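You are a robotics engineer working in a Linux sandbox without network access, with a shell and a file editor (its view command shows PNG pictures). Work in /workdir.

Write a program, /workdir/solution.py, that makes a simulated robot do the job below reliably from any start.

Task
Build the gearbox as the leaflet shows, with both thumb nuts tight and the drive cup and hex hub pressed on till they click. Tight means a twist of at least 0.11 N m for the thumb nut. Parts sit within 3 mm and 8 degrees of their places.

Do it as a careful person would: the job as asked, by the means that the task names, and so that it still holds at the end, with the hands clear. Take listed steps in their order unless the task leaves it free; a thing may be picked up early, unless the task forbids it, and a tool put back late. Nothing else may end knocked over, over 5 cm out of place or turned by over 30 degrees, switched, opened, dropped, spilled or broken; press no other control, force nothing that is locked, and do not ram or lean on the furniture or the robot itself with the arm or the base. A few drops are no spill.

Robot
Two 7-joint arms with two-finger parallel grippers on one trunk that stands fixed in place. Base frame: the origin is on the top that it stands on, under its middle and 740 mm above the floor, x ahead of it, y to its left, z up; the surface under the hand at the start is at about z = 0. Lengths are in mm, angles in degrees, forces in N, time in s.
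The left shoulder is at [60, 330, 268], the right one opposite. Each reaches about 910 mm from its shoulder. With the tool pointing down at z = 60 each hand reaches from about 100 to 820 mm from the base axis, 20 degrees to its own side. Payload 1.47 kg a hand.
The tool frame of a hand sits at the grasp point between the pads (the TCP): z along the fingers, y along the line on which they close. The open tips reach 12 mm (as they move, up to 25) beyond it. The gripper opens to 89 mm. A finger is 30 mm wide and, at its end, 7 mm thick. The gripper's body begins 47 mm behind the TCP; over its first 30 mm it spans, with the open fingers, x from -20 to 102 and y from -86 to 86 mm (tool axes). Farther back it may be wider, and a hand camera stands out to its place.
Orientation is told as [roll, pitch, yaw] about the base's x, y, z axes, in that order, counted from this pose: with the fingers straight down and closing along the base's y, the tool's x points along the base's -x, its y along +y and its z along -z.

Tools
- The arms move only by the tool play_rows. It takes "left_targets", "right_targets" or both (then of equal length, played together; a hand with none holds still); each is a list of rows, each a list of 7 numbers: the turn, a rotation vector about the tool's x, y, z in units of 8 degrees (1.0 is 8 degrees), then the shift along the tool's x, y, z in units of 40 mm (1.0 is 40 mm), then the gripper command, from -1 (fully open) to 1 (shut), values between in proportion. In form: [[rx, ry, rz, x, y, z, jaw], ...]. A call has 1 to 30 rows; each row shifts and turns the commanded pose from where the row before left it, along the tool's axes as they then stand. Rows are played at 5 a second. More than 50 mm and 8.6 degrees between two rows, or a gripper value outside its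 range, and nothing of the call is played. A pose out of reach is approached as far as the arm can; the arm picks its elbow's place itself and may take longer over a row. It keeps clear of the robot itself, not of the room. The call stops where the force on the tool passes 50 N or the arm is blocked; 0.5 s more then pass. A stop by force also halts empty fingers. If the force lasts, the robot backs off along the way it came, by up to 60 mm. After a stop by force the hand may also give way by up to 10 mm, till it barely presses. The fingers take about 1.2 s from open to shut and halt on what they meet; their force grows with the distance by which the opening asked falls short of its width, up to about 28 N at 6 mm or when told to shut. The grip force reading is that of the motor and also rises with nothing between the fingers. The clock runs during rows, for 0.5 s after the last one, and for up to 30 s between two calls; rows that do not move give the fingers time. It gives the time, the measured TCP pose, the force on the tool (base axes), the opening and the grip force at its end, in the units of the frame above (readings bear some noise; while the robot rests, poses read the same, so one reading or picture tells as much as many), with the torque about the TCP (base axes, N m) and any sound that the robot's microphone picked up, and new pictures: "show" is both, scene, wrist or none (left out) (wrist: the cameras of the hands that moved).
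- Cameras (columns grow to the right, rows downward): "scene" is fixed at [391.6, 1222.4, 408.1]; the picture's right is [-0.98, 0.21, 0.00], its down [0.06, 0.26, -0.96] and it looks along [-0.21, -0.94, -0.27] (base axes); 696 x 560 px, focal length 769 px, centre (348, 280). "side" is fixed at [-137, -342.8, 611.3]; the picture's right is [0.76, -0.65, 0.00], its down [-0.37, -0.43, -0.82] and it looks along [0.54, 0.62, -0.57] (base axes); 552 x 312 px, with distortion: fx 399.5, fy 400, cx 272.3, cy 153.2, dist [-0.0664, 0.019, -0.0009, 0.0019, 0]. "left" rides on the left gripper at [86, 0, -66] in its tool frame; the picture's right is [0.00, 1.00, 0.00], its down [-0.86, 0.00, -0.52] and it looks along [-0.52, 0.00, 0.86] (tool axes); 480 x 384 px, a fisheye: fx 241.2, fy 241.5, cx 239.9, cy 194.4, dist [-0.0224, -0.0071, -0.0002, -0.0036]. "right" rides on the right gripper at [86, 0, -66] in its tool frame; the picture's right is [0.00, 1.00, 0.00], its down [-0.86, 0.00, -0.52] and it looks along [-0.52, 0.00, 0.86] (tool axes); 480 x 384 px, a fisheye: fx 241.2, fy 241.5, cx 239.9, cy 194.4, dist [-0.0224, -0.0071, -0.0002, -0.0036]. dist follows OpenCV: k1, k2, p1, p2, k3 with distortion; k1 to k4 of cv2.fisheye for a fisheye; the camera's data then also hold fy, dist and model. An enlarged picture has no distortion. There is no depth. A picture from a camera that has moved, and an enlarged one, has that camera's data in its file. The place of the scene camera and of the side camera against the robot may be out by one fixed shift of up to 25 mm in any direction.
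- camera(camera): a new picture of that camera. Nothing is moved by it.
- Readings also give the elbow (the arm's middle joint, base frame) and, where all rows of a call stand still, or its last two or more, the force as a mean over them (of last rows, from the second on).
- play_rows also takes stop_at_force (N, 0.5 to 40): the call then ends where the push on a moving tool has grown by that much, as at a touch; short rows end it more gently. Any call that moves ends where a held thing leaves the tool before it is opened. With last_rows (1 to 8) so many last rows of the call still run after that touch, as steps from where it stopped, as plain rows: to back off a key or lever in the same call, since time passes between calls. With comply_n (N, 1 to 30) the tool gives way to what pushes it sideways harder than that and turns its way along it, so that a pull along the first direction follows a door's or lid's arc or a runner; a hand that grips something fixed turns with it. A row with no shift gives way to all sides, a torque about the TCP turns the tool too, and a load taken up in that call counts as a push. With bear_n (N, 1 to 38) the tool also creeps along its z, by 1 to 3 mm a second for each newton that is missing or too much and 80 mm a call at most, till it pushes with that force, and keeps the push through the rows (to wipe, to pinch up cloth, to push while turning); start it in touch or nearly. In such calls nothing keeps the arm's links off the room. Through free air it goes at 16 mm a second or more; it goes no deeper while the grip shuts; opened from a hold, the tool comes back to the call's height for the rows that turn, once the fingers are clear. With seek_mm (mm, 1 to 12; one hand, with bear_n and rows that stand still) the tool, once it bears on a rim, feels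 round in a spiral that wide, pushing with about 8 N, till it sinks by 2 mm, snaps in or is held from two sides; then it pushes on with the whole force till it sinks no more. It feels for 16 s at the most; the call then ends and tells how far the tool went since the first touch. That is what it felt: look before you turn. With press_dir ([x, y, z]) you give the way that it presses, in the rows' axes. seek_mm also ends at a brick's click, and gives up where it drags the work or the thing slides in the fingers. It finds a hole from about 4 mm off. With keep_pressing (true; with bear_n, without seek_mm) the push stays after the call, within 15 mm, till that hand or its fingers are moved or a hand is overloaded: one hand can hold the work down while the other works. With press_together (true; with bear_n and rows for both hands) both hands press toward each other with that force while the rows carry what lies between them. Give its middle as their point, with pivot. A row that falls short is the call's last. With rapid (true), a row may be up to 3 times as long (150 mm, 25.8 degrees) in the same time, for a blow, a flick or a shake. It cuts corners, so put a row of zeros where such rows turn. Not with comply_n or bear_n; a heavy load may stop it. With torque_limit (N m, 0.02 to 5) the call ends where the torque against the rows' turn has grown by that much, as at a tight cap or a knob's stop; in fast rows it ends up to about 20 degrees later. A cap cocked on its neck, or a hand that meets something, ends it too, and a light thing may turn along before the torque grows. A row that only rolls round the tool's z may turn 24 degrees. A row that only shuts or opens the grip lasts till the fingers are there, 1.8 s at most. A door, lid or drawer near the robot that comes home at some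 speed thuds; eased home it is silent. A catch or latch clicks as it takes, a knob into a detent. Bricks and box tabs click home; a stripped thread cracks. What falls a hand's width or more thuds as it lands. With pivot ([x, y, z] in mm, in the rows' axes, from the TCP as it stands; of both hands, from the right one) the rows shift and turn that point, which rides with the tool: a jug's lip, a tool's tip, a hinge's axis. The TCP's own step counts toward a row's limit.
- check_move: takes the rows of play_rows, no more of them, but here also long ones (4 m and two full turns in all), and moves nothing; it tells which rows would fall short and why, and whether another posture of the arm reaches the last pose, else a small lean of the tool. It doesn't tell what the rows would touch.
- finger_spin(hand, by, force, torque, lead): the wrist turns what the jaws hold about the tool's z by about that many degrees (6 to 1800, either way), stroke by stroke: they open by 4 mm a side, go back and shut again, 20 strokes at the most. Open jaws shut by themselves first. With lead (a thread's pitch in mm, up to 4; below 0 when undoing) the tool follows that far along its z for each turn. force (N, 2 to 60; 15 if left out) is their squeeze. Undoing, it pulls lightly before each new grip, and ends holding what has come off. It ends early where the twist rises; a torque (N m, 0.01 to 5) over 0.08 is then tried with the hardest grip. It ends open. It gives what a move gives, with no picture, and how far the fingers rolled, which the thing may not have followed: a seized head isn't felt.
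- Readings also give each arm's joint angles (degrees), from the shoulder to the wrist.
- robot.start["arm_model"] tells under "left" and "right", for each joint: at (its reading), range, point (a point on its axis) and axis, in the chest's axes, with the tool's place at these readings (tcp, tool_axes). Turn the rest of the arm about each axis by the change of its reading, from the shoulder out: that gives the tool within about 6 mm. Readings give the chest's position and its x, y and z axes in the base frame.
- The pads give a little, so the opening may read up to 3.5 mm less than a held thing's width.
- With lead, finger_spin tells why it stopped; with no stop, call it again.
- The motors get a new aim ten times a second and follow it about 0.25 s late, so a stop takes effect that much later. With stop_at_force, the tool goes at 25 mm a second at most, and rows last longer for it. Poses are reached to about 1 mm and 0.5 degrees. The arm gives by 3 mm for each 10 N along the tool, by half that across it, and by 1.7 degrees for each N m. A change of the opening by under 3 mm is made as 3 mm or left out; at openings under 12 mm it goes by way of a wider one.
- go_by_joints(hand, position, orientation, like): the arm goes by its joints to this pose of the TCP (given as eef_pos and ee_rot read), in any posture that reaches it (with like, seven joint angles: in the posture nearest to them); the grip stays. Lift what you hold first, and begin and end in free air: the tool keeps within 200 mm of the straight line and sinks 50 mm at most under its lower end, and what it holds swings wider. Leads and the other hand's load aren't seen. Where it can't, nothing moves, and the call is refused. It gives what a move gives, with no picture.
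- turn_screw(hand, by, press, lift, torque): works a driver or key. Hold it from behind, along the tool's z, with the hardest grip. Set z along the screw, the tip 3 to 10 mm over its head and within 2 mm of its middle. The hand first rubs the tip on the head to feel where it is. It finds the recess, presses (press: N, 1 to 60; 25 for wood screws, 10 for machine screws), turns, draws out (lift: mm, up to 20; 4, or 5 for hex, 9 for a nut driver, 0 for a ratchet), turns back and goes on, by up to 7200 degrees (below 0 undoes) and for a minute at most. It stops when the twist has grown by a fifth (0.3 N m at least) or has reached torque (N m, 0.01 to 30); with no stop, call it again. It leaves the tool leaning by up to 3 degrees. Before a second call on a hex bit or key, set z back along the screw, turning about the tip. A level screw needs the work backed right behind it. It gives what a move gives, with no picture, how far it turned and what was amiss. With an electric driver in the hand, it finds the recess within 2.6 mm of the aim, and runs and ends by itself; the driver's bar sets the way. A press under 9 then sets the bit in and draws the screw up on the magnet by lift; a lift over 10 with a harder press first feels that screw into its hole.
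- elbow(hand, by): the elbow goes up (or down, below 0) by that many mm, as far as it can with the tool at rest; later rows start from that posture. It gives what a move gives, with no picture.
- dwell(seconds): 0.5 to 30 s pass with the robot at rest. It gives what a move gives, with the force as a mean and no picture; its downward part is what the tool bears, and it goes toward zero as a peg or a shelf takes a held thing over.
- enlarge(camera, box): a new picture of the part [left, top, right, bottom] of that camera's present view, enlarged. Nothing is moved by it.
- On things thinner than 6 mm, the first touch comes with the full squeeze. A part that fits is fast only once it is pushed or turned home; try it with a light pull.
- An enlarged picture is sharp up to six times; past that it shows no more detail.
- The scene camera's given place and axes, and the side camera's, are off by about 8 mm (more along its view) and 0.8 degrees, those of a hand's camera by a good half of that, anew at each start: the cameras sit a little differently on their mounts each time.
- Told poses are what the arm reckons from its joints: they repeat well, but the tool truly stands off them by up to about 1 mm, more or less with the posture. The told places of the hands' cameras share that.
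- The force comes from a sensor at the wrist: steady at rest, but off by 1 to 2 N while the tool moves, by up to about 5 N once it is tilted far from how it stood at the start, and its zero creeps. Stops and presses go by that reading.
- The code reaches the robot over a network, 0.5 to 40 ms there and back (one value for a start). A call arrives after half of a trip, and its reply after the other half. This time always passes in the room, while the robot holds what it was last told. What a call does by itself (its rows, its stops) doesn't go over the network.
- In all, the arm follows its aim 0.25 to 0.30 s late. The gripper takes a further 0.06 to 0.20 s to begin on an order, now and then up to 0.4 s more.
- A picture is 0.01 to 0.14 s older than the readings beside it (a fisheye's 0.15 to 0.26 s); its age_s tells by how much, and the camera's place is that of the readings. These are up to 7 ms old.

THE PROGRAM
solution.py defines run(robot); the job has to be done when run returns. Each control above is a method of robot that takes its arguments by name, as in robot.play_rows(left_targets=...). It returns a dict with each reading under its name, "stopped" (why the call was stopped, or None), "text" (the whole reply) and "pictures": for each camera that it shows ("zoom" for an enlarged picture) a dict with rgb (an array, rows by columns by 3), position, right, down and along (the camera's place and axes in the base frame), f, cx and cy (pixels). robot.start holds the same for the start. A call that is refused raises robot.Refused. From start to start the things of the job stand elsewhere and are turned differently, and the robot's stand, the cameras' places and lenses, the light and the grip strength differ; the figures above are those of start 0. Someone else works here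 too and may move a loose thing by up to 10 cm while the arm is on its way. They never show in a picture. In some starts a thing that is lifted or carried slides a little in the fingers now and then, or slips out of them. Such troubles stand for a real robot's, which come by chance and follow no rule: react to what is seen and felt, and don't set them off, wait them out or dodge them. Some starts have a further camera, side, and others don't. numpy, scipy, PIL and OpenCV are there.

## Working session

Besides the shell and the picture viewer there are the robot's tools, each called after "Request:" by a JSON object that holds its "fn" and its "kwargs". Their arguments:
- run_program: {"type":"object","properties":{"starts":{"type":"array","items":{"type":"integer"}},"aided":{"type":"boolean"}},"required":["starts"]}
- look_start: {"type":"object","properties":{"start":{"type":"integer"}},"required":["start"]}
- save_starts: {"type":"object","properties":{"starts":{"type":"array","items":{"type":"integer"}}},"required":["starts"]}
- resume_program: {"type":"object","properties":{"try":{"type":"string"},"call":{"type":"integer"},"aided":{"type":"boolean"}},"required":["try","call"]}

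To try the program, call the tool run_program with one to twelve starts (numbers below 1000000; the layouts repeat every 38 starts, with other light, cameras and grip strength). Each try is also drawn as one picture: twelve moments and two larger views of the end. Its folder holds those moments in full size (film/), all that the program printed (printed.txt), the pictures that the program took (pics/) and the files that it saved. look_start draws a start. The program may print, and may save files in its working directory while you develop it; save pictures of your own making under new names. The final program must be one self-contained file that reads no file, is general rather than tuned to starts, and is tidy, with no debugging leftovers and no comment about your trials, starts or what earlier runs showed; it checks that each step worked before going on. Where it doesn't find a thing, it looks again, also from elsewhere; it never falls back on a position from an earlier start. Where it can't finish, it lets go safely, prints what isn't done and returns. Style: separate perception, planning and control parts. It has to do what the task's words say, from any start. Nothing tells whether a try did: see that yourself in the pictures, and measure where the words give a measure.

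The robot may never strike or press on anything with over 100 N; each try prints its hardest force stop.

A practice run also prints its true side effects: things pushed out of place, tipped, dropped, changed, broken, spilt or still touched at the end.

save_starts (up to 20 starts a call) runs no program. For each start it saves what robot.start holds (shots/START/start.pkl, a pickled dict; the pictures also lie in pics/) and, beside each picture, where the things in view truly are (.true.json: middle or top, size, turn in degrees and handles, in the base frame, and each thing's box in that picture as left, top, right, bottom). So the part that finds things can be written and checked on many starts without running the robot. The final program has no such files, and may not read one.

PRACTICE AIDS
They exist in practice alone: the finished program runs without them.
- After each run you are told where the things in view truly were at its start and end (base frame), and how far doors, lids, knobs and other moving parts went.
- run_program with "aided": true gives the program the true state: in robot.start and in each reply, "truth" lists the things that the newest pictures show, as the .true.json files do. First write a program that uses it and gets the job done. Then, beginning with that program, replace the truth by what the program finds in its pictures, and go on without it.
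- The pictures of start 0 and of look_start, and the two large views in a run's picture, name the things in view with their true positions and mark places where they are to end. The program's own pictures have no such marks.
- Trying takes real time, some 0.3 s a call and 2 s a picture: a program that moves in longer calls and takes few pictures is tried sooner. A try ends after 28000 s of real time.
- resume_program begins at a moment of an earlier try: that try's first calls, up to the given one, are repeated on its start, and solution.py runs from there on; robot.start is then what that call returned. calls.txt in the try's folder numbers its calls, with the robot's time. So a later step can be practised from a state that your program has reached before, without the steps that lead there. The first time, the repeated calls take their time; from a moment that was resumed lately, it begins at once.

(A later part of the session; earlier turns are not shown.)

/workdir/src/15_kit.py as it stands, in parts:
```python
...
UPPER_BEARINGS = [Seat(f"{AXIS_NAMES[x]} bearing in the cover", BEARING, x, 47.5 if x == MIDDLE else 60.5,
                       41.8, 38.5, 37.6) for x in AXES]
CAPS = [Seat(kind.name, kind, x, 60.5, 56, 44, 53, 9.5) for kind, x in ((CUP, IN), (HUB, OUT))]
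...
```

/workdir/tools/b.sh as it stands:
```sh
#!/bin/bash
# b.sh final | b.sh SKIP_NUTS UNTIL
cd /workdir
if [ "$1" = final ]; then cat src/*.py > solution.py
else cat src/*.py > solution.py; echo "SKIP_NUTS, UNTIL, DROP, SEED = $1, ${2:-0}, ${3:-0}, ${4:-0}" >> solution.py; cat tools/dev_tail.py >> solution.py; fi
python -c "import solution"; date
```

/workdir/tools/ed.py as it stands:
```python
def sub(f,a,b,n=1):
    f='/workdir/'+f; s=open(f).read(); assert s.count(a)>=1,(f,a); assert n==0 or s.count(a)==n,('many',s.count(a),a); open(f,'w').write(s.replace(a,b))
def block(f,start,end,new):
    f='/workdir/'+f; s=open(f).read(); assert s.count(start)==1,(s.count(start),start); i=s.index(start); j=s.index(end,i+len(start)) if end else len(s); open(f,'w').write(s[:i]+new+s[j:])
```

View /workdir/runs/041_start200/film.png

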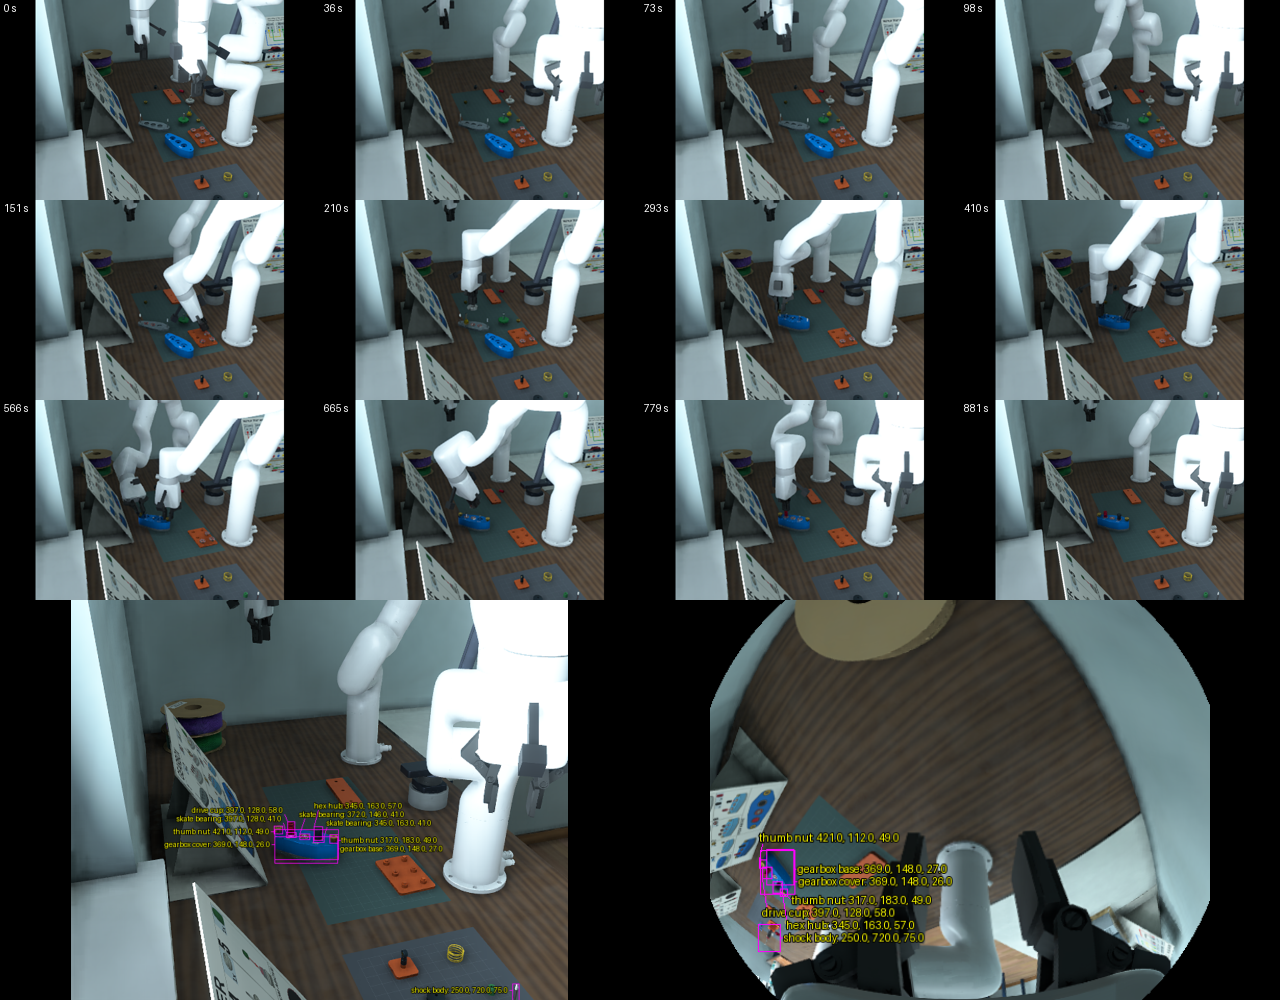

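```bash
cd /workdir && for k in "bearing in the cover" "bearing in the base" "gear" "lower cover" "thumb nut" "cup\|hub"; do echo "== $k"; for r in runs/03[3-9]* runs/04*; do [ -f $r/log.txt ] && awk '/close_on/{lean=$(NF-2)} /\] lower /{print lean, $0}' $r/log.txt | grep "$k" | sed -E 's/^([0-9]+) .*(True|False) foot (.*)/\1:\3\2/; s/True//; s/False/F/' ; done | sort -n | tr '\n' ' '; echo; done
```

```text
== bearing in the cover
0:38.8 0:39.6 0:39.8 0:39.9 0:39.9 0:39.9 0:40.1 0:40.2 0:40.2 0:40.3 0:40.5 0:40.5 0:40.6 0:40.6 0:40.6 0:40.9 0:40.9 0:41.1 0:41.2 0:41.3 0:41.3 0:41.4 0:41.4 30:39.2 30:40.6 30:40.9 30:41.2 30:41.3 30:41.4 30:41.4 30:41.7 30:41.7F 30:42.0 30:42.0 
== bearing in the base
0:10.1F 0:10.5F 0:10.6F 0:10.7F 0:10.8F 0:10.8F 0:11.0F 0:11.1F 0:11.1F 0:11.1F 0:11.2F 0:11.3F 0:11.3F 0:11.3F 0:11.4F 0:11.4F 0:11.5F 0:11.5F 0:11.5F 0:11.7F 0:11.7F 0:11.8F 0:11.8F 0:11.8F 0:11.9F 0:12.0F 0:12.1F 0:12.1F 0:12.7F 0:5.6 0:6.0 0:6.3 0:6.8 0:6.9 0:6.9 0:7.0 0:7.0 0:7.1 0:7.2 0:7.2 0:7.5 0:7.5 0:7.6 0:7.6 0:7.7 0:7.9 0:7.9 0:8.0 0:8.0 0:8.1 0:8.1 0:8.2 0:8.3 0:8.3 0:8.5 0:8.5 0:8.7 0:8.7 0:9.1F 0:9.3F 0:9.7F 1:8.6 30:10.7F 30:10.8F 30:11.1F 30:11.6F 30:11.9F 30:11.9F 30:7.7 30:8.1 30:8.1 30:8.3 30:8.4 30:8.4 30:8.4 30:8.6 30:8.6 30:9.2 
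== gear
0:4.7 0:5.2 0:5.2 0:5.3 0:5.5 0:5.5 0:5.5 0:5.5 0:5.5 0:5.6 0:5.6 0:5.6 0:5.8 0:5.8 0:5.9 0:5.9 0:5.9 0:5.9 0:6.0 0:6.0 0:6.0 0:6.0 0:6.2 0:6.3 0:6.3 1:4.9 1:5.2 1:5.5 1:5.6 11:5.6 15:4.6 15:5.1 15:5.2 15:5.3 15:5.5 15:5.5 30:5.5 30:5.5 
== lower cover
0:10.0 0:10.0 0:10.1 0:10.1 0:10.4 0:10.8 0:11.0 0:9.6 0:9.7 0:9.8 0:9.9 1:10.3 
== thumb nut
0:46.4 0:46.5 0:46.5 0:46.9 0:47.1 0:47.2 0:47.3 0:47.5 0:47.5 0:47.6 0:47.6 0:47.7 0:47.7 0:47.7 0:47.8 0:47.8 0:48.0 0:48.0 0:48.3 0:51.6 15:47.2 15:47.3 30:47.1 60:54.4F 60:54.4F 60:54.9F 
== cup\|hub
0:54.2 3:51.7 24:55.5 27:55.6 28:51.8 30:49.8 30:51.2 30:51.7 30:52.4 30:52.5 30:54.1 39:50.7 39:60.6F 43:49.6 43:50.7 43:51.0 43:51.5 43:54.1 45:49.0 45:49.9 45:51.3 45:54.6 45:57.9 58:54.6 
```

```bash
cd /workdir && grep -l "thumb nut False" runs/03*/log.txt runs/04*/log.txt; grep -l "base False" runs/03*/log.txt runs/04*/log.txt; grep -c "base False" runs/03[3-9]*/log.txt runs/04*/log.txt | grep -v ":0"; f=$(grep -l "thumb nut False" runs/03*/log.txt | tail -1); grep -B22 -A30 -m1 "thumb nut False" $f | cut -c1-150
```

```text
runs/034_start184/log.txt
runs/033_start146/log.txt
runs/039_start118/log.txt
runs/033_start146/log.txt:1
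runs/039_start118/log.txt:37
[ 278   575s]     play_ l 1  [  87.5 -231.9   32. ] [-0.1 60.  75.1] w 17.8 F [-1.5  0.4  0.1] Tz 0.24 1s  
[ 279   578s]     play_ l 9  [ 109.  -152.1  107.9] [-0.1 60.  75.2] w 17.8 F [-1.4  0.5  0.4] Tz 0.2 3s  
[ 280   581s]     go_by l   [286.6 -25.9 164.7] [-18.1  64.8  59.5] w 17.8 F [-1.4  0.3 -0.2] Tz 0.22 3s  
[ 281   584s]     go_by l   [273.3 176.5 159.3] [-0.9 60.  74.4] w 17.8 F [-1.2  0.   0. ] Tz 0.15 2s  
[ 283   586s] load thumb nut 0.58 raw/used [0.8 0.4 1.1] [ 1.6  0.3 -0.1] 0.1
[ 284   589s] measure base l 0.28 [318.1 206.3   0.1] t0.0 h-138.0 moved [-0.1 -0.7  0.1]
[ 286   596s] identify base l [281.8 187.8] 0.24 - cpu 2
[ 287   603s]     go_by l   [328.5 144.8 182.3] [ 0.1  0.1 99.9] w 17.8 F [-0.9  0.2 -0.2] Tz 0.0 7s  
[ 290   609s] identify base l [307.5 217. ] 0.71 [317.7 207.9  -0.7] t1.1 h-138.8 cpu 3
[ 291   617s]     go_by l   [273.3 177.8 157. ] [ 1.1 59.7 76.2] w 17.8 F [-1.6  0.   0. ] Tz 0.22 7s  
[ 293   619s] load thumb nut 0.62 raw/used [2.1 0.1 2.8] [3.4 0.1 0.9] 29.9
[ 294   622s] measure base l 0.27 [318.3 206.4   0. ] t0.0 h-138.4 moved [ 0.6 -1.5  0.7]
[ 296   628s] identify base l [281.8 191. ] 0.24 - cpu 2
[ 297   635s]     go_by l   [328.9 145.2 182.8] [  0.   0. 100.] w 17.8 F [-0.2 -0.3 -0.2] Tz 0.0 7s  
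[ 300   642s] identify base l [307.5 217.5] 0.71 [317.6 207.9  -0.7] t1.1 h-138.8 cpu 3
[ 301   649s]     go_by l   [272.8 165.4 160.8] [ 1.  29.9 45.8] w 17.8 F [-0.7  0.4 -0.2] Tz 0.05 7s  
[ 303   651s] load thumb nut 0.62 raw/used [ 0.3 -0.2  0.7] [-0.4 -0.1  1.2] 0.3
[ 304   653s] measure base l 0.55 [318.2 206.2  -0.1] t0.0 h-138.4 moved [ 0.7 -1.7  0.6]
[ 305   658s]     play_ l 16 {'stop_at_force': 3.0} [272.4 164.9  92.2] [-0.3 29.8 45.2] w 17.8 F [-1.   0.3  0.4] Tz 0.08 4s  
[ 306   659s]     play_ l 6 {'stop_at_force': 3.0} [272.6 164.6  90.3] [-0.3 29.8 45.1] w 17.8 F [-0.8  0.4  1.1] Tz 0.08 2s stopped in row 3 (left ha
[ 307   662s]     play_ l 5 {'stop_at_force': 4.5} [272.8 164.6  90.2] [-0.3 29.8 45.1] w 17.8 F [-1.1  0.6  1.6] Tz 0.1 2s stopped in row 3 (left han
[ 308   665s]     play_ l 5 {'stop_at_force': 6.0} [272.7 164.6  90.2] [-0.4 29.8 45.1] w 17.8 F [-1.3  0.4  1.8] Tz 0.07 3s stopped in row 3 (left ha
[ 308   665s] lower OUT thumb nut False foot 54.9
[ 308   665s] PRINT the OUT thumb nut did not go in
[ 309   667s]     play_ l 6  [272.2 165.6 162.9] [ 0.2 30.3 45. ] w 17.8 F [-0.7  0.1 -0.1] Tz 0.04 2s  
[ 310   668s]     go_by l   [273.5 162.6 162.7] [-0.1 29.9 14.9] w 17.8 F [-0.7  0.5  0.3] Tz 0.05 1s  
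[ 312   670s] load thumb nut 0.64 raw/used [-0.  -0.3  0.1] [-0.1 -0.1  0.1] 0.3
[ 313   672s] measure base l 0.49 [318.5 206.4   0.1] t0.1 h-138.4 moved [0.3 0.3 0.1]
[ 314   677s]     play_ l 16 {'stop_at_force': 3.0} [272.6 163.   92.3] [-0.2 29.6 15. ] w 17.8 F [-0.7  0.1  0.4] Tz 0.03 4s  
[ 315   679s]     play_ l 6 {'stop_at_force': 3.0} [273.7 162.8  90.3] [-0.2 29.6 15. ] w 17.8 F [-0.4  0.2  1.7] Tz 0.04 3s stopped in row 4 (left ha
[ 316   682s]     play_ l 4 {'stop_at_force': 4.5} [273.9 162.8  90.2] [-0.2 29.5 15. ] w 17.8 F [-0.8  0.1  2.1] Tz 0.03 3s stopped in row 2 (left ha
[ 317   685s]     play_ l 4 {'stop_at_force': 6.0} [273.8 162.9  90. ] [-0.2 29.5 15. ] w 17.8 F [-0.4  0.5  1.3] Tz 0.02 3s stopped in row 3 (left ha
[ 318   687s]     play_ l 1  [274.2 163.7  92.4] [ 0.  30.  15.1] w 17.8 F [-0.4  0.5  0.4] Tz 0.04 2s  
[ 319   689s]     play_ l 5 {'stop_at_force': 3.0} [274.9 164.   90.2] [ 0.  30.  15.1] w 17.8 F [-0.7  0.5  1.1] Tz 0.04 2s stopped in row 3 (left ha
[ 320   691s]     play_ l 4 {'stop_at_force': 4.5} [274.8 164.   90.1] [ 0.  30.  15.1] w 17.8 F [-1.1  0.6  1.1] Tz 0.05 2s stopped in row 2 (left ha
[ 321   692s]     play_ l 1  [272.4 164.1  92. ] [-0.2 29.6 15. ] w 17.8 F [-0.5  0.4  0.2] Tz 0.03 1s  
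[ 322   695s]     play_ l 6 {'stop_at_force': 3.0} [273.1 164.   90.4] [-0.2 29.6 15. ] w 17.8 F [-0.8  0.4  1. ] Tz 0.03 2s stopped in row 4 (left ha
[ 323   698s]     play_ l 4 {'stop_at_force': 4.5} [273.1 164.   90.3] [-0.2 29.6 15. ] w 17.8 F [-0.4  0.5  1.3] Tz 0.02 3s stopped in row 3 (left ha
[ 324   699s]     play_ l 1  [272.2 164.2  92. ] [-0.2 29.6 15. ] w 17.8 F [-0.9  0.3  0.2] Tz 0.04 1s  
[ 325   702s]     play_ l 6 {'stop_at_force': 3.0} [273.  164.   90.1] [-0.2 29.6 15. ] w 17.8 F [-0.6  0.4  1.2] Tz 0.04 3s stopped in row 4 (left ha
[ 326   706s]     play_ l 4 {'stop_at_force': 4.5} [272.8 163.6  90.1] [-0.2 29.6 15. ] w 17.8 F [-0.7  0.2  1.4] Tz 0.03 3s stopped in row 3 (left ha
[ 327   707s]     play_ l 1  [272.5 162.4  91.8] [-0.2 29.6 15. ] w 17.8 F [-0.5  0.4  0.2] Tz 0.03 2s  
[ 328   709s]     play_ l 6 {'stop_at_force': 3.0} [273.1 162.5  90. ] [-0.2 29.6 15. ] w 17.8 F [-0.7  0.3  1.3] Tz 0.03 2s stopped in row 4 (left ha
[ 329   711s]     play_ l 4 {'stop_at_force': 4.5} [273.2 162.5  89.9] [-0.2 29.6 15. ] w 17.8 F [-0.9  0.5  1.3] Tz 0.05 2s stopped in row 2 (left ha
[ 329   711s] lower OUT thumb nut False foot 54.4
[ 329   711s] PRINT the OUT thumb nut did not go in
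[ 330   713s]     play_ l 6  [273.4 163.5 162.4] [-0.2 29.6 15. ] w 17.8 F [-0.7  0.5  0.4] Tz 0.04 2s  
[ 331   715s]     go_by l   [270.8 166.8 162.4] [-0.2 29.6 75. ] w 17.8 F [-0.9  0.2  0. ] Tz 0.07 2s  
[ 333   717s] load thumb nut 0.70 raw/used [ 0.3  0.2 -0.1] [0.  0.1 0.1] 0.5
[ 334   719s] measure base l 0.61 [317.6 206.2   0.1] t0.7 h-138.7 moved [-0.8 -0.2  0.1]
[ 335   724s]     play_ l 16 {'stop_at_force': 3.0} [269.  166.5  92.1] [-0.1 29.6 74.9] w 17.8 F [-0.9  0.2 -0.2] Tz 0.07 5s  
[ 336   726s]     play_ l 6 {'stop_at_force': 3.0} [270.2 166.5  90. ] [-0.2 29.6 74.9] w 17.8 F [-0.7  0.   1.2] Tz 0.07 3s stopped in row 3 (left ha
[ 337   729s]     play_ l 4 {'stop_at_force': 4.5} [270.2 166.4  89.9] [-0.2 29.6 74.9] w 17.8 F [-0.9  0.5  2. ] Tz 0.06 3s stopped in row 3 (left ha
```

```bash
cd /workdir && python - <<'EOF'
import sys; sys.path.insert(0,'tools')
from ed import *
sub('src/15_kit.py', "41.8, 38.5, 37.6)", "42, 38.5, 37.6)")
EOF
bash tools/b.sh 0 0 0 0
```

```text
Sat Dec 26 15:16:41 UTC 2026
```

Request:
{"fn": "run_program", "kwargs": {"starts": [222,208]}}

```text
start 222: the program ran to its end; ended at 1158 s after 691 calls; force stops 1, the hardest at 50 N; side effects: none; picture: runs/042_start222/film.png
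truly, at the start (base frame, mm): gearbox base middle [318.0, 202.0, 27.0], turned -138.0 degrees; skate bearing middle [159.0, 221.0, 17.0], turned -126.0 degrees; skate bearing middle [134.0, 187.0, 17.0], turned -126.0 degrees; skate bearing middle [109.0, 153.0, 17.0], turned -126.0 degrees; skate bearing middle [193.0, 196.0, 17.0], turned -126.0 degrees; skate bearing middle [168.0, 162.0, 17.0], turned -126.0 degrees; skate bearing middle [143.0, 128.0, 17.0], turned -126.0 degrees; input gear middle [385.0, -234.0, 28.0], turned -47.0 degrees; cluster gear middle [410.0, -114.0, 21.0], turned -57.0 degrees; output gear middle [323.0, -247.0, 28.0], turned 112.0 degrees; gearbox cover middle [347.0, 362.0, 16.0], turned -170.0 degrees; thumb nut middle [84.0, -248.0, 7.0], turned 53.0 degrees; thumb nut middle [306.0, -11.0, 7.0], turned 135.0 degrees; drive cup middle [375.0, 58.0, 8.0], turned 166.0 degrees; hex hub middle [451.0, -46.0, 8.0], turned 110.0 degrees; rod end middle [360.0, 480.0, 27.0], turned -90.0 degrees
truly, at the end (base frame, mm): gearbox base middle [325.0, 195.0, 27.0], turned -139.0 degrees; skate bearing middle [304.0, 176.0, 9.0], turned -85.0 degrees; skate bearing middle [327.0, 196.0, 41.0], turned -135.0 degrees; skate bearing middle [304.0, 176.0, 41.0], turned -109.0 degrees; skate bearing middle [351.0, 217.0, 9.0], turned -129.0 degrees; skate bearing middle [327.0, 197.0, 9.0], turned -127.0 degrees; skate bearing middle [351.0, 216.0, 41.0], turned -72.0 degrees; input gear middle [351.0, 216.0, 33.0], turned 10.0 degrees; cluster gear middle [327.0, 196.0, 26.0], turned -59.0 degrees; output gear middle [304.0, 176.0, 33.0], turned 141.0 degrees; gearbox cover middle [325.0, 194.0, 26.0], turned -139.0 degrees; thumb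 nut middle [277.0, 153.0, 49.0], turned -31.0 degrees; thumb nut middle [372.0, 236.0, 49.0], turned 84.0 degrees; drive cup middle [351.0, 216.0, 58.0], turned -102.0 degrees; hex hub middle [304.0, 176.0, 57.0], turned -135.0 degrees; shock body middle [300.0, 670.0, 75.0], turned -90.0 degrees
2660s 691 calls; 7 troubles; press the drive cup home: stopped in row 6 (right hand): the force on the tool passed its limit at 50 N (the r The gearbox is built.

start 208: the program ran to its end; ended at 876 s after 496 calls; force stops 0; side effects: none; picture: runs/042_start208/film.png
truly, at the start (base frame, mm): gearbox base middle [329.0, 325.0, 27.0], turned 178.0 degrees; skate bearing middle [209.0, 570.0, 17.0], turned -112.0 degrees; skate bearing middle [193.0, 531.0, 17.0], turned -112.0 degrees; skate bearing middle [178.0, 492.0, 17.0], turned -112.0 degrees; skate bearing middle [248.0, 554.0, 17.0], turned -112.0 degrees; skate bearing middle [232.0, 515.0, 17.0], turned -112.0 degrees; skate bearing middle [216.0, 476.0, 17.0], turned -112.0 degrees; input gear middle [481.0, 174.0, 28.0], turned 144.0 degrees; cluster gear middle [131.0, 227.0, 21.0], turned 68.0 degrees; output gear middle [357.0, 208.0, 28.0], turned 177.0 degrees; gearbox cover middle [433.0, 530.0, 16.0], turned -12.0 degrees; thumb nut middle [336.0, 137.0, 7.0], turned -68.0 degrees; thumb nut middle [367.0, 262.0, 7.0], turned 61.0 degrees; drive cup middle [263.0, 261.0, 8.0], turned -177.0 degrees; hex hub middle [198.0, 270.0, 8.0], turned 98.0 degrees; leaflet middle [622.0, 230.0, 133.0], turned -88.0 degrees
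truly, at the end (base frame, mm): gearbox base middle [405.0, 79.0, 27.0], turned 28.0 degrees; skate bearing middle [429.0, 92.0, 41.0], turned -32.0 degrees; skate bearing middle [375.0, 63.0, 41.0], turned 28.0 degrees; skate bearing middle [429.0, 92.0, 9.0], turned 85.0 degrees; skate bearing middle [402.0, 78.0, 41.0], turned -38.0 degrees; skate bearing middle [402.0, 77.0, 9.0], turned 94.0 degrees; skate bearing middle [375.0, 63.0, 9.0], turned -143.0 degrees; input gear middle [375.0, 63.0, 33.0], turned 112.0 degrees; cluster gear middle [402.0, 77.0, 26.0], turned -174.0 degrees; output gear middle [429.0, 92.0, 33.0], turned 126.0 degrees; gearbox cover middle [405.0, 79.0, 26.0], turned 28.0 degrees; thumb nut middle [349.0, 49.0, 49.0], turned -152.0 degrees; thumb nut middle [460.0, 109.0, 49.0], turned 2.0 degrees; drive cup middle [375.0, 63.0, 58.0], turned 77.0 degrees; hex hub middle [429.0, 92.0, 57.0], turned 15.0 degrees; filament spool middle [584.0, -332.0, 96.0], turned 50.0 degrees
1858s 496 calls; 0 troubles; The gearbox is built.
```

```bash
cd /workdir; grep PRINT runs/042_start222/log.txt | cut -c1-330; awk '/STEP press the drive cup/{p=1} /DONE press the drive cup/{p=0} p' runs/042_start222/log.txt | cut -c1-200 | head -50
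```

```text
[ 278   851s] PRINT fit the OUT thumb nut: the thumb nut was hemmed in
[ 299   898s] PRINT fit the OUT thumb nut: the left arm fell short
[ 464  1809s] PRINT the IN bearing in the cover did not go in
[ 487  1913s] PRINT the IN bearing in the cover did not go in
[ 516  2053s] PRINT the IN bearing in the cover did not go in
[ 576  2226s] PRINT the OUT bearing in the cover did not go in
[ 622  2420s] PRINT press the drive cup home: stopped in row 6 (right hand): the force on the tool passed its limit at 50 N (the readings are from after the stop); the commanded pose is now the measured one
[ 691  2660s] PRINT The gearbox is built.
[ 614  2384s] STEP press the drive cup home
[ 615  2386s]     play_ r 1  [342.6 192.5 144.9] [   0.1   60.  -104.8] w 0.0 F [-0.4  0.1  0.2] Tz -0.03 2s  
[ 616  2389s]     go_by r   [348.2 214.5 169.4] [  0.    0.  165.1] w 0.0 F [-0.2  0.6 -0.7] Tz 0.01 3s  
[ 618  2392s] measure base r 0.74 [324.5 195.9   0. ] t0.3 h-139.9 moved [-0.3  1.2 -0. ]
[ 619  2397s]     play_ r 14 {'stop_at_force': 4} [348.9 215.9 109.6] [  0.   -0.2 165.1] w 0.0 F [ 0.5  0.4 -0.4] Tz 0.02 5s  
[ 620  2401s]     play_ r 9 {'stop_at_force': 4} [349.1 216.2 100.4] [  0.   -0.2 165.1] w 0.0 F [0.1 0.4 0.2] Tz 0.02 4s stopped in row 9 (right hand): FORCE; the  
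[ 621  2412s]     play_ r 8 {'bear_n': 15} [349.7 218.2  98.9] [ -0.6   0.  165.1] w 0.0 F [-1.5 -2.8 15.5] Tz 0.02 11s  
[ 622  2420s]     play_ r 8 {'bear_n': 25} [349.6 218.2  94.9] [ -0.4   0.  165.1] w 0.0 F [ 0.4  0.7 -0.1] Tz 0.01 8s stopped in row 6 (right hand): the force on the tool passed its limit at 50 N (th
[ 622  2420s] PRINT press the drive cup home: stopped in row 6 (right hand): the force on the tool passed its limit at 50 N (the readings are from after the stop); the commanded pose is now the measur
[ 623  2425s]     play_ r 1  [349.7 218.4  95.7] [ -0.4   0.  165.1] w 16.0 F [0.4 0.4 1.8] Tz 0.02 5s  
[ 624  2428s]     play_ r 6  [349.7 217.9 169.2] [ -0.5   0.  165.1] w 16.0 F [ 0.1  0.  -0.3] Tz 0.01 3s  
[ 625  2429s]     play_ r 1  [349.7 217.9 169.2] [ -0.5   0.  165.1] w 0.0 F [ 0.1 -0.2 -0.2] Tz 0.01 1s  
[ 626  2431s]     go_by r   [348.7 215.9 169.8] [  -0.1    0.  -164.8] w 0.0 F [ 0.2 -0.1  0.2] Tz 0.01 1s  
[ 628  2434s] measure base r 0.71 [325.3 196.9   0. ] t0.2 h-139.7 moved [ 0.8  1.1 -0. ]
[ 629  2439s]     play_ r 14 {'stop_at_force': 4} [349.3 217.6 109.7] [  -0.1   -0.1 -164.8] w 0.0 F [-0.2  0.3 -0.2] Tz 0.02 5s  
[ 630  2442s]     play_ r 9 {'stop_at_force': 4} [349.7 217.6  94.8] [  -0.1    0.  -164.8] w 0.0 F [0.1 0.1 1.7] Tz 0.01 3s  
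[ 631  2455s]     play_ r 8 {'bear_n': 15} [350.  218.8  94.6] [  -0.3    0.2 -164.9] w 0.0 F [-1.6 -3.4 14.3] Tz 0.01 13s  
[ 632  2467s]     play_ r 8 {'bear_n': 25} [350.9 220.4  94.5] [  -0.6    0.3 -164.8] w 0.0 F [-3.3 -5.4 24.7] Tz 0.0 12s  
[ 633  2479s]     play_ r 8 {'bear_n': 35} [351.8 221.9  94.4] [  -0.8    0.5 -164.9] w 0.0 F [-4.8 -9.2 34.7] Tz 0.0 11s  
[ 634  2484s]     play_ r 7  [349.1 217.  129.8] [   0.     0.  -164.9] w 0.0 F [ 0.4  0.  -0.3] Tz 0.01 5s  
[ 635  2487s]     play_ r 1  [349.1 217.  129.7] [   0.     0.  -164.9] w 40.1 F [ 0.3  0.1 -0.3] Tz 0.01 2s  
[ 636  2489s] measure base r 0.72 [325.8 197.5   0. ] t0.1 h-139.5 moved [0.5 0.6 0. ]
[ 637  2491s] seated drive cup 44.79 0.66 [ 0.2  0.2 44.8] t0.5
```

```bash
cd /workdir && grep -h "bear_n" runs/03[6-9]*/log.txt runs/04*/log.txt | sed -E 's/.*bear_n.: ([0-9]+)\} \[[^]]* ([0-9.]+) *\] .* F \[[^]]* ([-0-9.]+) *\] Tz [-0-9.]+ [0-9]+s(.*)/\1:\2:\3\4/' | cut -c1-40 | sed "s/ *\['heard: /!/; s/'\]//" | tr '\n' ';'; echo; awk '/STEP fit the IN bearing in the cover/{p=1} /DONE fit the IN bearing in the cover/{p=0} p' runs/042_start222/log.txt | grep -v "play_ . 1  " | cut -c1-150 | sed 's/stopped in row.*/STOP/; s/stop_at_force/saf/; s/Tz [-0-9.]* //' | head -64
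```

```text
15:99.3:14.6  ;25:94.7:23.2!snap;15:96.8:14.5  ;25:92.6:24.7!snap;15:98.9:14.6  ;25:94.7:23.2!snap;15:97.1:13.9  ;25:92.7:23.5!snap;15:99.8:14.1  ;25:95.1:24.6!snap;15:97.2:14.7  ;25:92.6:24.8!snap;15:99.1:14.8  ;25:95.:22.8!snap;15:97.:14.6  ;25:92.6:24.1!snap;15:99.1:15.2  ;25:95.:24.2!snap;15:97.1:15.9  ;25:92.8:24.!snap;15:100.1:14.9  ;25:95.6:23.4!snap;15:93.6:7.9!snap;15:99.6:15.  ;25:95.1:23.2!snap;15:97.3:14.4  ;25:92.6:24.!snap;15:99.1:15.2  ;25:95.:24.4!snap;15:97.1:14.9  ;25:92.6:25.3!snap;15:95.2:7.7!snap;15:97.4:14.9  ;25:93.2:24.5!snap;15:98.9:15.5  ;25:94.9:-0.1 stopped in row 6 (right han;15:94.6:14.3  ;25:94.5:24.7  ;35:94.4:34.7  ;15:97.5:14.8  ;25:93.1:26.6!snap;
[ 446  1736s] STEP fit the IN bearing in the cover
[ 448  1742s]     go_by l   [234.7 163.9 133.1] [ 29.8   1.5 103.2] w 34.8 F [ 0.1 -0.2 -0.6] 3s  
[ 449  1746s]     go_by l   [133.9 183.2 119.2] [  0.1 -30.  134.9] w 34.8 F [ 0.9 -1.1 -0.3] 3s  
[ 451  1748s] measure bearing rack l 0.72 [152.4 174.2  -0.4] t0.3 h54.4 moved [-0.2  0.8 -0. ]
[ 452  1749s] measure bearing l 0.86 [135.4 186.1  12.7] t0.5 h63.4 moved [ 1.1  3.1 -0.3]
[ 452  1750s] close_on the bearing left [135.3 186.3  43.8] lean 30 cost 1.5
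[ 453  1756s]     play_ l 17 {'saf': 5} [134.9 186.4  43.4] [ -0.2 -29.6 135.2] w 34.8 F [ 0.7  0.1 -0.2] 6s  
[ 455  1761s]     play_ l 6  [135.2 186.2 118.7] [ -0.1 -29.6 135.1] w 21.7 F [ 0.8 -0.3  0. ] 3s  
[ 456  1767s]     go_by l   [390.4 204.9 149.3] [ -0.3 -30.1 165.1] w 21.7 F [ 0.7  0.  -0.4] 5s  
[ 458  1770s] load bearing 0.81 raw/used [-0.1 -1.2  1. ] [ 0.3 -0.8  0.4] 0.2
[ 459  1772s] measure base l 0.71 [325.2 197.1  -0.3] t0.1 h-139.4 moved [-1.2  0.3 -0.3]
[ 460  1775s]     play_ l 3  [347.5 215.4 148.6] [ -0.3 -30.1 165.1] w 21.7 F [ 0.8 -0.1 -0.3] 3s  
[ 461  1783s]     play_ l 12 {'saf': 4.0} [348.5 216.4  94.6] [ -0.3 -30.1 165.1] w 21.7 F [ 0.3 -0.1 -0.4] 8s  
[ 462  1797s]     play_ l 13 {'saf': 4.0} [348.9 216.5  73. ] [ -0.3 -30.1 165.1] w 21.7 F [ 0.3 -0.3  0.4] 15s STOP
[ 463  1803s]     play_ l 2 {'saf': 6.0} [348.9 216.5  73. ] [ -0.3 -30.1 165.1] w 21.7 F [ 0.4 -0.3  0.7] 6s STOP
[ 464  1809s]     play_ l 2 {'saf': 8.0} [349.1 216.5  73. ] [ -0.3 -30.1 165.1] w 21.7 F [ 0.3 -0.3  0.3] 6s STOP
[ 464  1809s] lower IN bearing in the cover False foot 41.9
[ 464  1809s] PRINT the IN bearing in the cover did not go in
[ 465  1812s]     play_ l 6  [347.6 216.5 148.4] [ -0.3 -29.7 165.1] w 21.7 F [ 0.9 -0.5 -0.2] 3s  
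[ 466  1813s]     go_by l   [390.9 227.1 148.5] [  -0.1  -30.  -165. ] w 21.7 F [ 0.5 -0.7 -0.7] 1s  
[ 468  1815s] load bearing 0.88 raw/used [-0.5  0.2  0.2] [-0.1  0.1 -0.1] 0.1
[ 469  1817s] measure base l 0.74 [325.2 196.7  -0.3] t0.2 h-139.3 moved [-0.  -0.4  0. ]
[ 470  1820s] identify bearing l [349.  217.1] 0.34 - cpu 1
[ 471  1822s]     play_ l 3  [348.6 215.5 148.7] [  -0.1  -29.9 -165.1] w 21.7 F [-0.1 -0.4 -0.2] 2s  
[ 472  1825s]     play_ l 12 {'saf': 4.0} [348.7 216.6  93.6] [  -0.1  -30.  -165. ] w 21.7 F [-0.3 -0.7 -0.4] 3s  
[ 473  1832s]     play_ l 13 {'saf': 4.0} [350.  216.6  72.9] [  -0.1  -30.  -165. ] w 21.7 F [-0.6  0.4  0. ] 7s STOP
[ 474  1838s]     play_ l 3 {'saf': 6.0} [349.7 216.6  72.9] [   0.   -29.9 -165.1] w 21.7 F [-0.6 -0.1  0.5] 5s STOP
[ 475  1843s]     play_ l 2 {'saf': 8.0} [350.  216.5  73. ] [  -0.5  -29.7 -164.9] w 21.7 F [-0.4  0.1  0.8] 6s STOP
[ 476  1848s]     play_ l 5  [349.4 216.4  94. ] [  -0.7  -30.1 -164.2] w 21.7 F [ 0.  -0.7 -1. ] 5s  
[ 477  1858s]     play_ l 13 {'saf': 4.0} [350.1 216.4  72.8] [  -0.7  -30.1 -164.2] w 21.7 F [-0.3 -0.3  0.6] 10s STOP
[ 478  1864s]     play_ l 2 {'saf': 6.0} [350.3 216.7  72.7] [   0.1  -29.8 -165.1] w 21.7 F [ 0.3 -0.3  0.3] 6s STOP
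[ 479  1868s]     play_ l 5  [348.7 217.7  94.4] [  -0.6  -29.9 -164.8] w 21.7 F [ 0.  -0.7 -0.7] 4s  
[ 480  1879s]     play_ l 13 {'saf': 4.0} [349.2 217.4  72.9] [  -0.6  -30.  -164.8] w 21.7 F [ 0.4 -0.6  0.1] 11s STOP
[ 481  1886s]     play_ l 2 {'saf': 6.0} [349.2 217.4  72.9] [  -0.6  -30.  -164.8] w 21.7 F [ 0.1 -0.8  0.9] 7s STOP
[ 482  1894s]     play_ l 5  [347.4 216.4  93.8] [  -0.6  -30.  -164.8] w 21.7 F [-0.2 -0.6 -0.6] 9s  
[ 483  1898s]     play_ l 13 {'saf': 4.0} [346.9 216.2  91.5] [  -0.3  -29.8 -164.8] w 21.7 F [-0.1 -0.1 -0.4] 4s STOP
[ 484  1902s]     play_ l 12 {'saf': 6.0} [348.  216.3  90.7] [  -0.3  -29.8 -164.8] w 21.7 F [-0.2 -0.5 -0.6] 4s STOP
[ 486  1907s]     play_ l 13 {'saf': 4.0} [348.6 214.5  91.1] [  -0.3  -29.8 -164.8] w 21.7 F [ 0.1 -0.5  0.3] 3s STOP
[ 487  1913s]     play_ l 12 {'saf': 6.0} [348.5 214.6  91. ] [  -0.3  -29.8 -164.8] w 21.7 F [ 0.1 -1.   0. ] 6s STOP
[ 487  1913s] lower IN bearing in the cover False foot 60.1
[ 487  1913s] PRINT the IN bearing in the cover did not go in
[ 488  1917s]     play_ l 5  [348.4 216.9 148.7] [  -0.2  -29.8 -164.8] w 21.7 F [ 0.  -1.  -0.7] 4s  
[ 489  1919s]     go_by l   [379.7 246.  148.9] [  -0.3  -29.8 -134.6] w 21.7 F [-0.2 -0.4 -1. ] 2s  
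[ 491  1921s] load bearing 0.81 raw/used [-0.6  0.7  0.2] [-0.2  0.4 -0.2] 1.4
[ 492  1924s] measure base l 0.73 [325.4 196.1  -0.1] t0.2 h-139.2 moved [ 0.3 -0.6  0.2]
[ 493  1927s] identify bearing l [349.2 216.7] 0.34 - cpu 1
[ 494  1931s]     play_ l 3  [349.1 216.3 148.2] [   0.4  -31.3 -135.1] w 21.7 F [-0.7 -0.5 -0.3] 4s  
[ 495  1937s]     play_ l 12 {'saf': 4.0} [349.8 216.9  94.5] [   0.4  -31.3 -135.1] w 21.7 F [-0.2 -0.5 -0.5] 6s  
[ 496  1948s]     play_ l 13 {'saf': 4.0} [350.4 217.1  73.1] [   0.4  -31.3 -135.1] w 21.7 F [-0.4 -1.  -0.4] 11s STOP
[ 497  1952s]     play_ l 3 {'saf': 6.0} [350.6 217.4  72.8] [   0.4  -31.3 -135.1] w 21.7 F [-0.8 -0.6  0.4] 4s STOP
[ 498  1957s]     play_ l 2 {'saf': 8.0} [350.7 217.   72.8] [   0.   -30.9 -134.9] w 21.7 F [-0.8 -0.5  0.5] 5s STOP
[ 499  1963s]     play_ l 5  [352.4 217.   94.3] [   0.   -31.6 -135.4] w 21.7 F [-0.4 -0.6 -0.7] 6s  
[ 500  1972s]     play_ l 13 {'saf': 4.0} [351.8 216.5  73.8] [  -0.1  -31.5 -135.3] w 21.7 F [-0.3 -0.6 -0.2] 9s STOP
[ 501  1978s]     play_ l 3 {'saf': 6.0} [351.7 216.7  73.7] [   0.2  -31.5 -135.4] w 21.7 F [-0.5 -0.5 -0.3] 6s STOP
[ 502  1983s]     play_ l 5  [350.7 219.   93.8] [   0.2  -31.2 -135. ] w 21.7 F [-0.1 -0.5 -0.6] 6s  
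[ 503  1998s]     play_ l 13 {'saf': 4.0} [351.1 218.8  72.9] [   0.2  -31.2 -135. ] w 21.7 F [-0.3 -0.6  0.3] 15s STOP
[ 504  2008s]     play_ l 2 {'saf': 6.0} [351.2 218.7  72.9] [   0.2  -31.2 -135. ] w 21.7 F [-0.4 -0.7  0.3] 10s STOP
[ 505  2014s]     play_ l 5  [348.2 219.1  93.6] [   0.2  -31.2 -135. ] w 21.7 F [-0.2 -0.5 -0.9] 6s  
[ 506  2018s]     play_ l 13 {'saf': 4.0} [348.3 219.1  91.3] [   0.2  -31.2 -135. ] w 21.7 F [-0.5 -0.7  0.1] 4s STOP
[ 507  2023s]     play_ l 12 {'saf': 6.0} [349.3 219.2  91.2] [   0.2  -31.2 -135. ] w 21.7 F [-0.1 -0.7  0.2] 5s STOP
[ 509  2031s]     play_ l 13 {'saf': 4.0} [346.4 216.3  91.2] [   0.2  -31.2 -135. ] w 21.7 F [-0.1 -0.7  0.4] 5s STOP
[ 510  2037s]     play_ l 12 {'saf': 6.0} [347.1 216.3  91.1] [   0.2  -31.2 -135. ] w 21.7 F [-0.3 -0.8 -0.2] 6s STOP
[ 512  2041s]     play_ l 13 {'saf': 4.0} [348.  215.1  91.1] [   0.2  -31.2 -135. ] w 21.7 F [-0.1 -1.1  0. ] 3s STOP
[ 513  2045s]     play_ l 12 {'saf': 6.0} [348.2 215.2  91.1] [   0.2  -31.2 -135. ] w 21.7 F [-0.3 -0.2  0.4] 3s STOP
```

```bash
cd /workdir && awk '/STEP fit the OUT thumb nut/{p=1} /DONE fit the OUT thumb nut/{p=0} p' runs/042_start222/log.txt | cut -c1-150 | sed 's/stopped in row.*/STOP/; s/stop_at_force/saf/; s/Tz [-0-9.]* //' | head -60
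```

```text
[ 273   830s] STEP fit the OUT thumb nut
[ 274   847s]     go_by r   [174.4 -15.4 160.2] [ -21.1   11.2 -105. ] w 18.8 F [ 0.  -0.1 -0.4] 7s  
[ 275   849s]     go_by r   [ 122.5 -223.6  103.4] [   0.2  -17.9 -139.9] w 18.8 F [ 0.4  0.3 -0.2] 1s  
[ 277   850s] measure thumb nut r 0.72 [  84.2 -247.5    0. ] t0.1 h-90.3 moved [-1.3  7.7 -0. ]
[ 278   851s] measure thumb nut r 0.73 [  84.2 -247.5    0.1] t0.1 h-175.3 moved [0. 0. 0.]
[ 278   851s] PRINT fit the OUT thumb nut: the thumb nut was hemmed in
[ 279   855s]     play_ r 1  [ 122.6 -223.3  103.5] [   0.2  -18.  -139.8] w 30.0 F [ 0.2  0.2 -0.2] 2s  
[ 280   856s]     play_ r 3  [ 122.7 -223.4  153.1] [   0.2  -17.9 -139.9] w 30.0 F [ 0.2 -0.2  0.1] 1s  
[ 281   858s]     go_by r   [ 148.  -236.8  154.4] [-22.  -32.3 -71.5] w 30.0 F [ 0.2  0.3 -0.3] 2s  
[ 282   860s]     go_by r   [ 144.  -211.1  132. ] [-54.6   7.7  -8.1] w 30.0 F [-0.1  0.4 -0.3] 2s  
[ 283   862s]     go_by r   [ 108.9 -156.   105.2] [ 0.1 59.8 75.3] w 30.0 F [ 0.1  0.2 -0.4] 2s  
[ 285   863s] measure thumb nut r 0.70 [  84.4 -246.8    0.1] t0.0 h168.4 moved [0.2 0.7 0. ]
[ 286   875s]     play_ l 1  [224.8 616.3 350.3] [   0.2    0.1 -120.2] w 29.6 F [-0.1 -0.4  0.2] 5s  
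[ 287   877s]     go_by r   [ 267.5 -206.3  140.5] [-45.1  12.7 -34. ] w 30.0 F [-0.1  0.4 -0.1] 2s  
[ 288   879s]     go_by r   [ 361.4 -359.6  226.5] [ -16.5  -19.4 -124.1] w 30.0 F [0. 0. 0.] 2s  
[ 289   880s]     go_by r   [ 312.3 -542.4  349.8] [  0.    0.  139.8] w 30.0 F [0.2 0.1 0.2] 2s  
[ 291   883s]     go_by l   [482.5 288.4 300.9] [ 34.7  26.1 168.1] w 29.6 F [-1.1 -0.7 -0.3] 2s  
[ 292   885s]     go_by l   [395.5 -50.7 249.4] [ 40.1  59.1 133.3] w 29.6 F [-1.8 -0.2  0.1] 2s  
[ 293   887s]     go_by l   [ 108.7 -155.6  104.9] [-0.1 60.1 75. ] w 29.6 F [-1.5 -1.   0. ] 2s  
[ 295   889s] measure thumb nut l 0.73 [  87.6 -245.8    0. ] t0.1 h58.9 moved [ 3.2  1.  -0. ]
[ 296   891s]     go_by l   [ 135.8 -163.5  102.9] [-0.5 59.9 59.5] w 29.6 F [-1.7 -0.6 -0.4] 2s  
[ 298   893s] measure thumb nut l 0.69 [  87.8 -246.7    0. ] t0.1 h70.9 moved [ 0.2 -0.9  0. ]
[ 298   894s] close_on the thumb nut left [  93.8 -236.2   27.4] lean 60 cost 5.8
[ 299   898s]     play_ l 25 {'saf': 5} [  97.8 -229.2   35.1] [-0.4 59.9 59.6] w 29.6 F [-1.5 -0.5 -0.4] 5s  ["left hand out of rea
[ 299   898s] PRINT fit the OUT thumb nut: the left arm fell short
[ 300   899s]     play_ l 1  [  97.8 -229.2   35. ] [-0.4 59.9 59.6] w 36.9 F [-1.9 -0.5 -0.2] 1s  
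[ 301   901s]     play_ l 9  [ 139.4 -156.7  110.7] [-0.4 59.9 59.6] w 36.9 F [-1.7 -0.8 -0.2] 2s  
[ 302   905s]     go_by l   [464.6 151.8 254.9] [ 34.1  34.3 140.9] w 36.9 F [-1.4 -0.2  0. ] 3s  
[ 303   908s]     go_by l   [225.3 615.3 349.7] [   0.1    0.  -120.1] w 36.9 F [-0.2 -0.3 -0.2] 2s  
[ 305   910s]     go_by r   [ 361.4 -375.   227.7] [ -16.5  -18.1 -128.4] w 30.0 F [ 0.2 -0.6 -0.2] 2s  
[ 306   911s]     go_by r   [ 281.1 -227.6  140.1] [-43.4  13.4 -43.2] w 30.0 F [ 0.  -0.3 -0.2] 1s  
[ 307   913s]     go_by r   [ 135.3 -164.6  102.8] [ 0.2 60.  60.3] w 30.0 F [ 0.  -0.1 -0.6] 2s  
[ 309   915s] measure thumb nut r 0.67 [  84.5 -246.8    0.1] t0.1 h-144.7 moved [-3.3 -0.1  0. ]
[ 310   929s]     play_ l 1  [225.2 615.3 349.6] [   0.2    0.  -120. ] w 29.6 F [-0.3  0.1 -0.1] 7s  
[ 311   931s]     go_by r   [ 282.5 -228.8  140. ] [-43.6  13.3 -43.6] w 30.0 F [-0.3 -0.6 -0.2] 2s  
[ 312   933s]     go_by r   [ 360.6 -376.5  228.2] [ -16.2  -18.1 -128.8] w 30.0 F [ 0.  -0.2 -0.1] 2s  
[ 313   935s]     go_by r   [ 312.3 -542.5  350.2] [ -0.1  -0.1 139.7] w 30.0 F [-0.4 -0.3  0.1] 2s  
[ 315   939s]     go_by l   [482.  287.6 302.3] [ 34.9  26.  168.3] w 29.6 F [-0.9 -0.1 -0.1] 3s  
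[ 316   941s]     go_by l   [395.8 -51.4 249.7] [ 40.3  58.8 133.7] w 29.6 F [-2.  -0.6 -0.7] 2s  
[ 317   943s]     go_by l   [ 108.8 -154.9  104.5] [-0.5 60.  74.6] w 29.6 F [-1.8 -1.  -0.3] 2s  
[ 319   945s] measure thumb nut l 0.73 [  87.7 -246.     0.1] t0.1 h-45.4 moved [ 3.2  0.8 -0. ]
[ 320   948s]     go_by l   [ 135.6 -163.9  102. ] [ 0.5 60.  60.4] w 29.6 F [-2.  -1.2 -0.6] 2s  
[ 322   950s] measure thumb nut l 0.69 [  87.8 -246.9    0. ] t0.1 h-168.0 moved [ 0.1 -0.9 -0. ]
[ 322   951s] close_on the thumb nut left [  90.9 -235.2   29.9] lean 60 cost 10.0
[ 323   957s]     play_ l 29 {'saf': 5} [  91.2 -235.    30.7] [ 0.3 60.  75. ] w 29.6 F [-1.8 -0.6 -0.5] 6s  
[ 324   959s]     play_ l 1  [  91.2 -234.9   30.7] [ 0.3 60.  75.5] w 17.7 F [-1.5 -0.8 -0.2] 2s  
[ 325   964s]     play_ l 9  [ 112.3 -155.1  105.4] [ 0.3 60.  75.5] w 17.7 F [-1.6 -0.9 -0.4] 5s  
[ 326   968s]     go_by l   [277.1 165.5 158.2] [ 0.2 59.9 75.2] w 17.7 F [-1.8 -0.5 -0.2] 4s  
[ 328   970s] load thumb nut 0.70 raw/used [-0.3 -1.2 -0.2] [-0.2 -0.8 -0.2] 0.4
[ 329   973s] measure base l 0.40 [324.9 198.8  -0. ] t0.1 h-138.5 moved [ 1.1  2.2 -0.2]
[ 331   981s]     go_by l   [276.1 176.9 139. ] [22.2 21.7 90.8] w 17.7 F [-0.6 -0.8 -0.4] 4s  
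[ 332   985s]     go_by l   [334.6 133.1 182.2] [  0.   0. 100.] w 17.7 F [-0.2 -0.4 -0.6] 4s  
[ 335   991s] identify base l [311.6 208.3] 0.74 [324.5 197.5  -0.8] t0.4 h-138.7 cpu 2
[ 336   999s]     go_by l   [276.  177.6 138.3] [22.6 21.6 90.9] w 17.7 F [-0.3 -0.5 -0.7] 7s  
[ 337  1002s]     go_by l   [277.8 165.5 157.4] [ 0.7 60.4 75.9] w 17.7 F [-1.4 -0.9 -0.2] 4s  
[ 339  1006s] load thumb nut 0.63 raw/used [-0.1 -0.5  0.2] [ 0.  -0.3  0. ] 0.3
[ 340  1009s] measure base l 0.39 [324.7 198.1  -0. ] t0.0 h-138.5 moved [0.2 0.6 0.8]
[ 342  1015s]     go_by l   [276.6 178.  137.9] [22.4 21.5 90.9] w 17.7 F [-1.1 -0.8 -1. ] 4s  
[ 343  1018s]     go_by l   [335.5 133.4 182.7] [-0.2  0.  99.9] w 17.7 F [-0.2 -0.2 -0.5] 3s  
[ 346  1024s] identify base l [311.6 209. ] 0.73 [324.4 197.4  -0.9] t0.3 h-138.7 cpu 2
```

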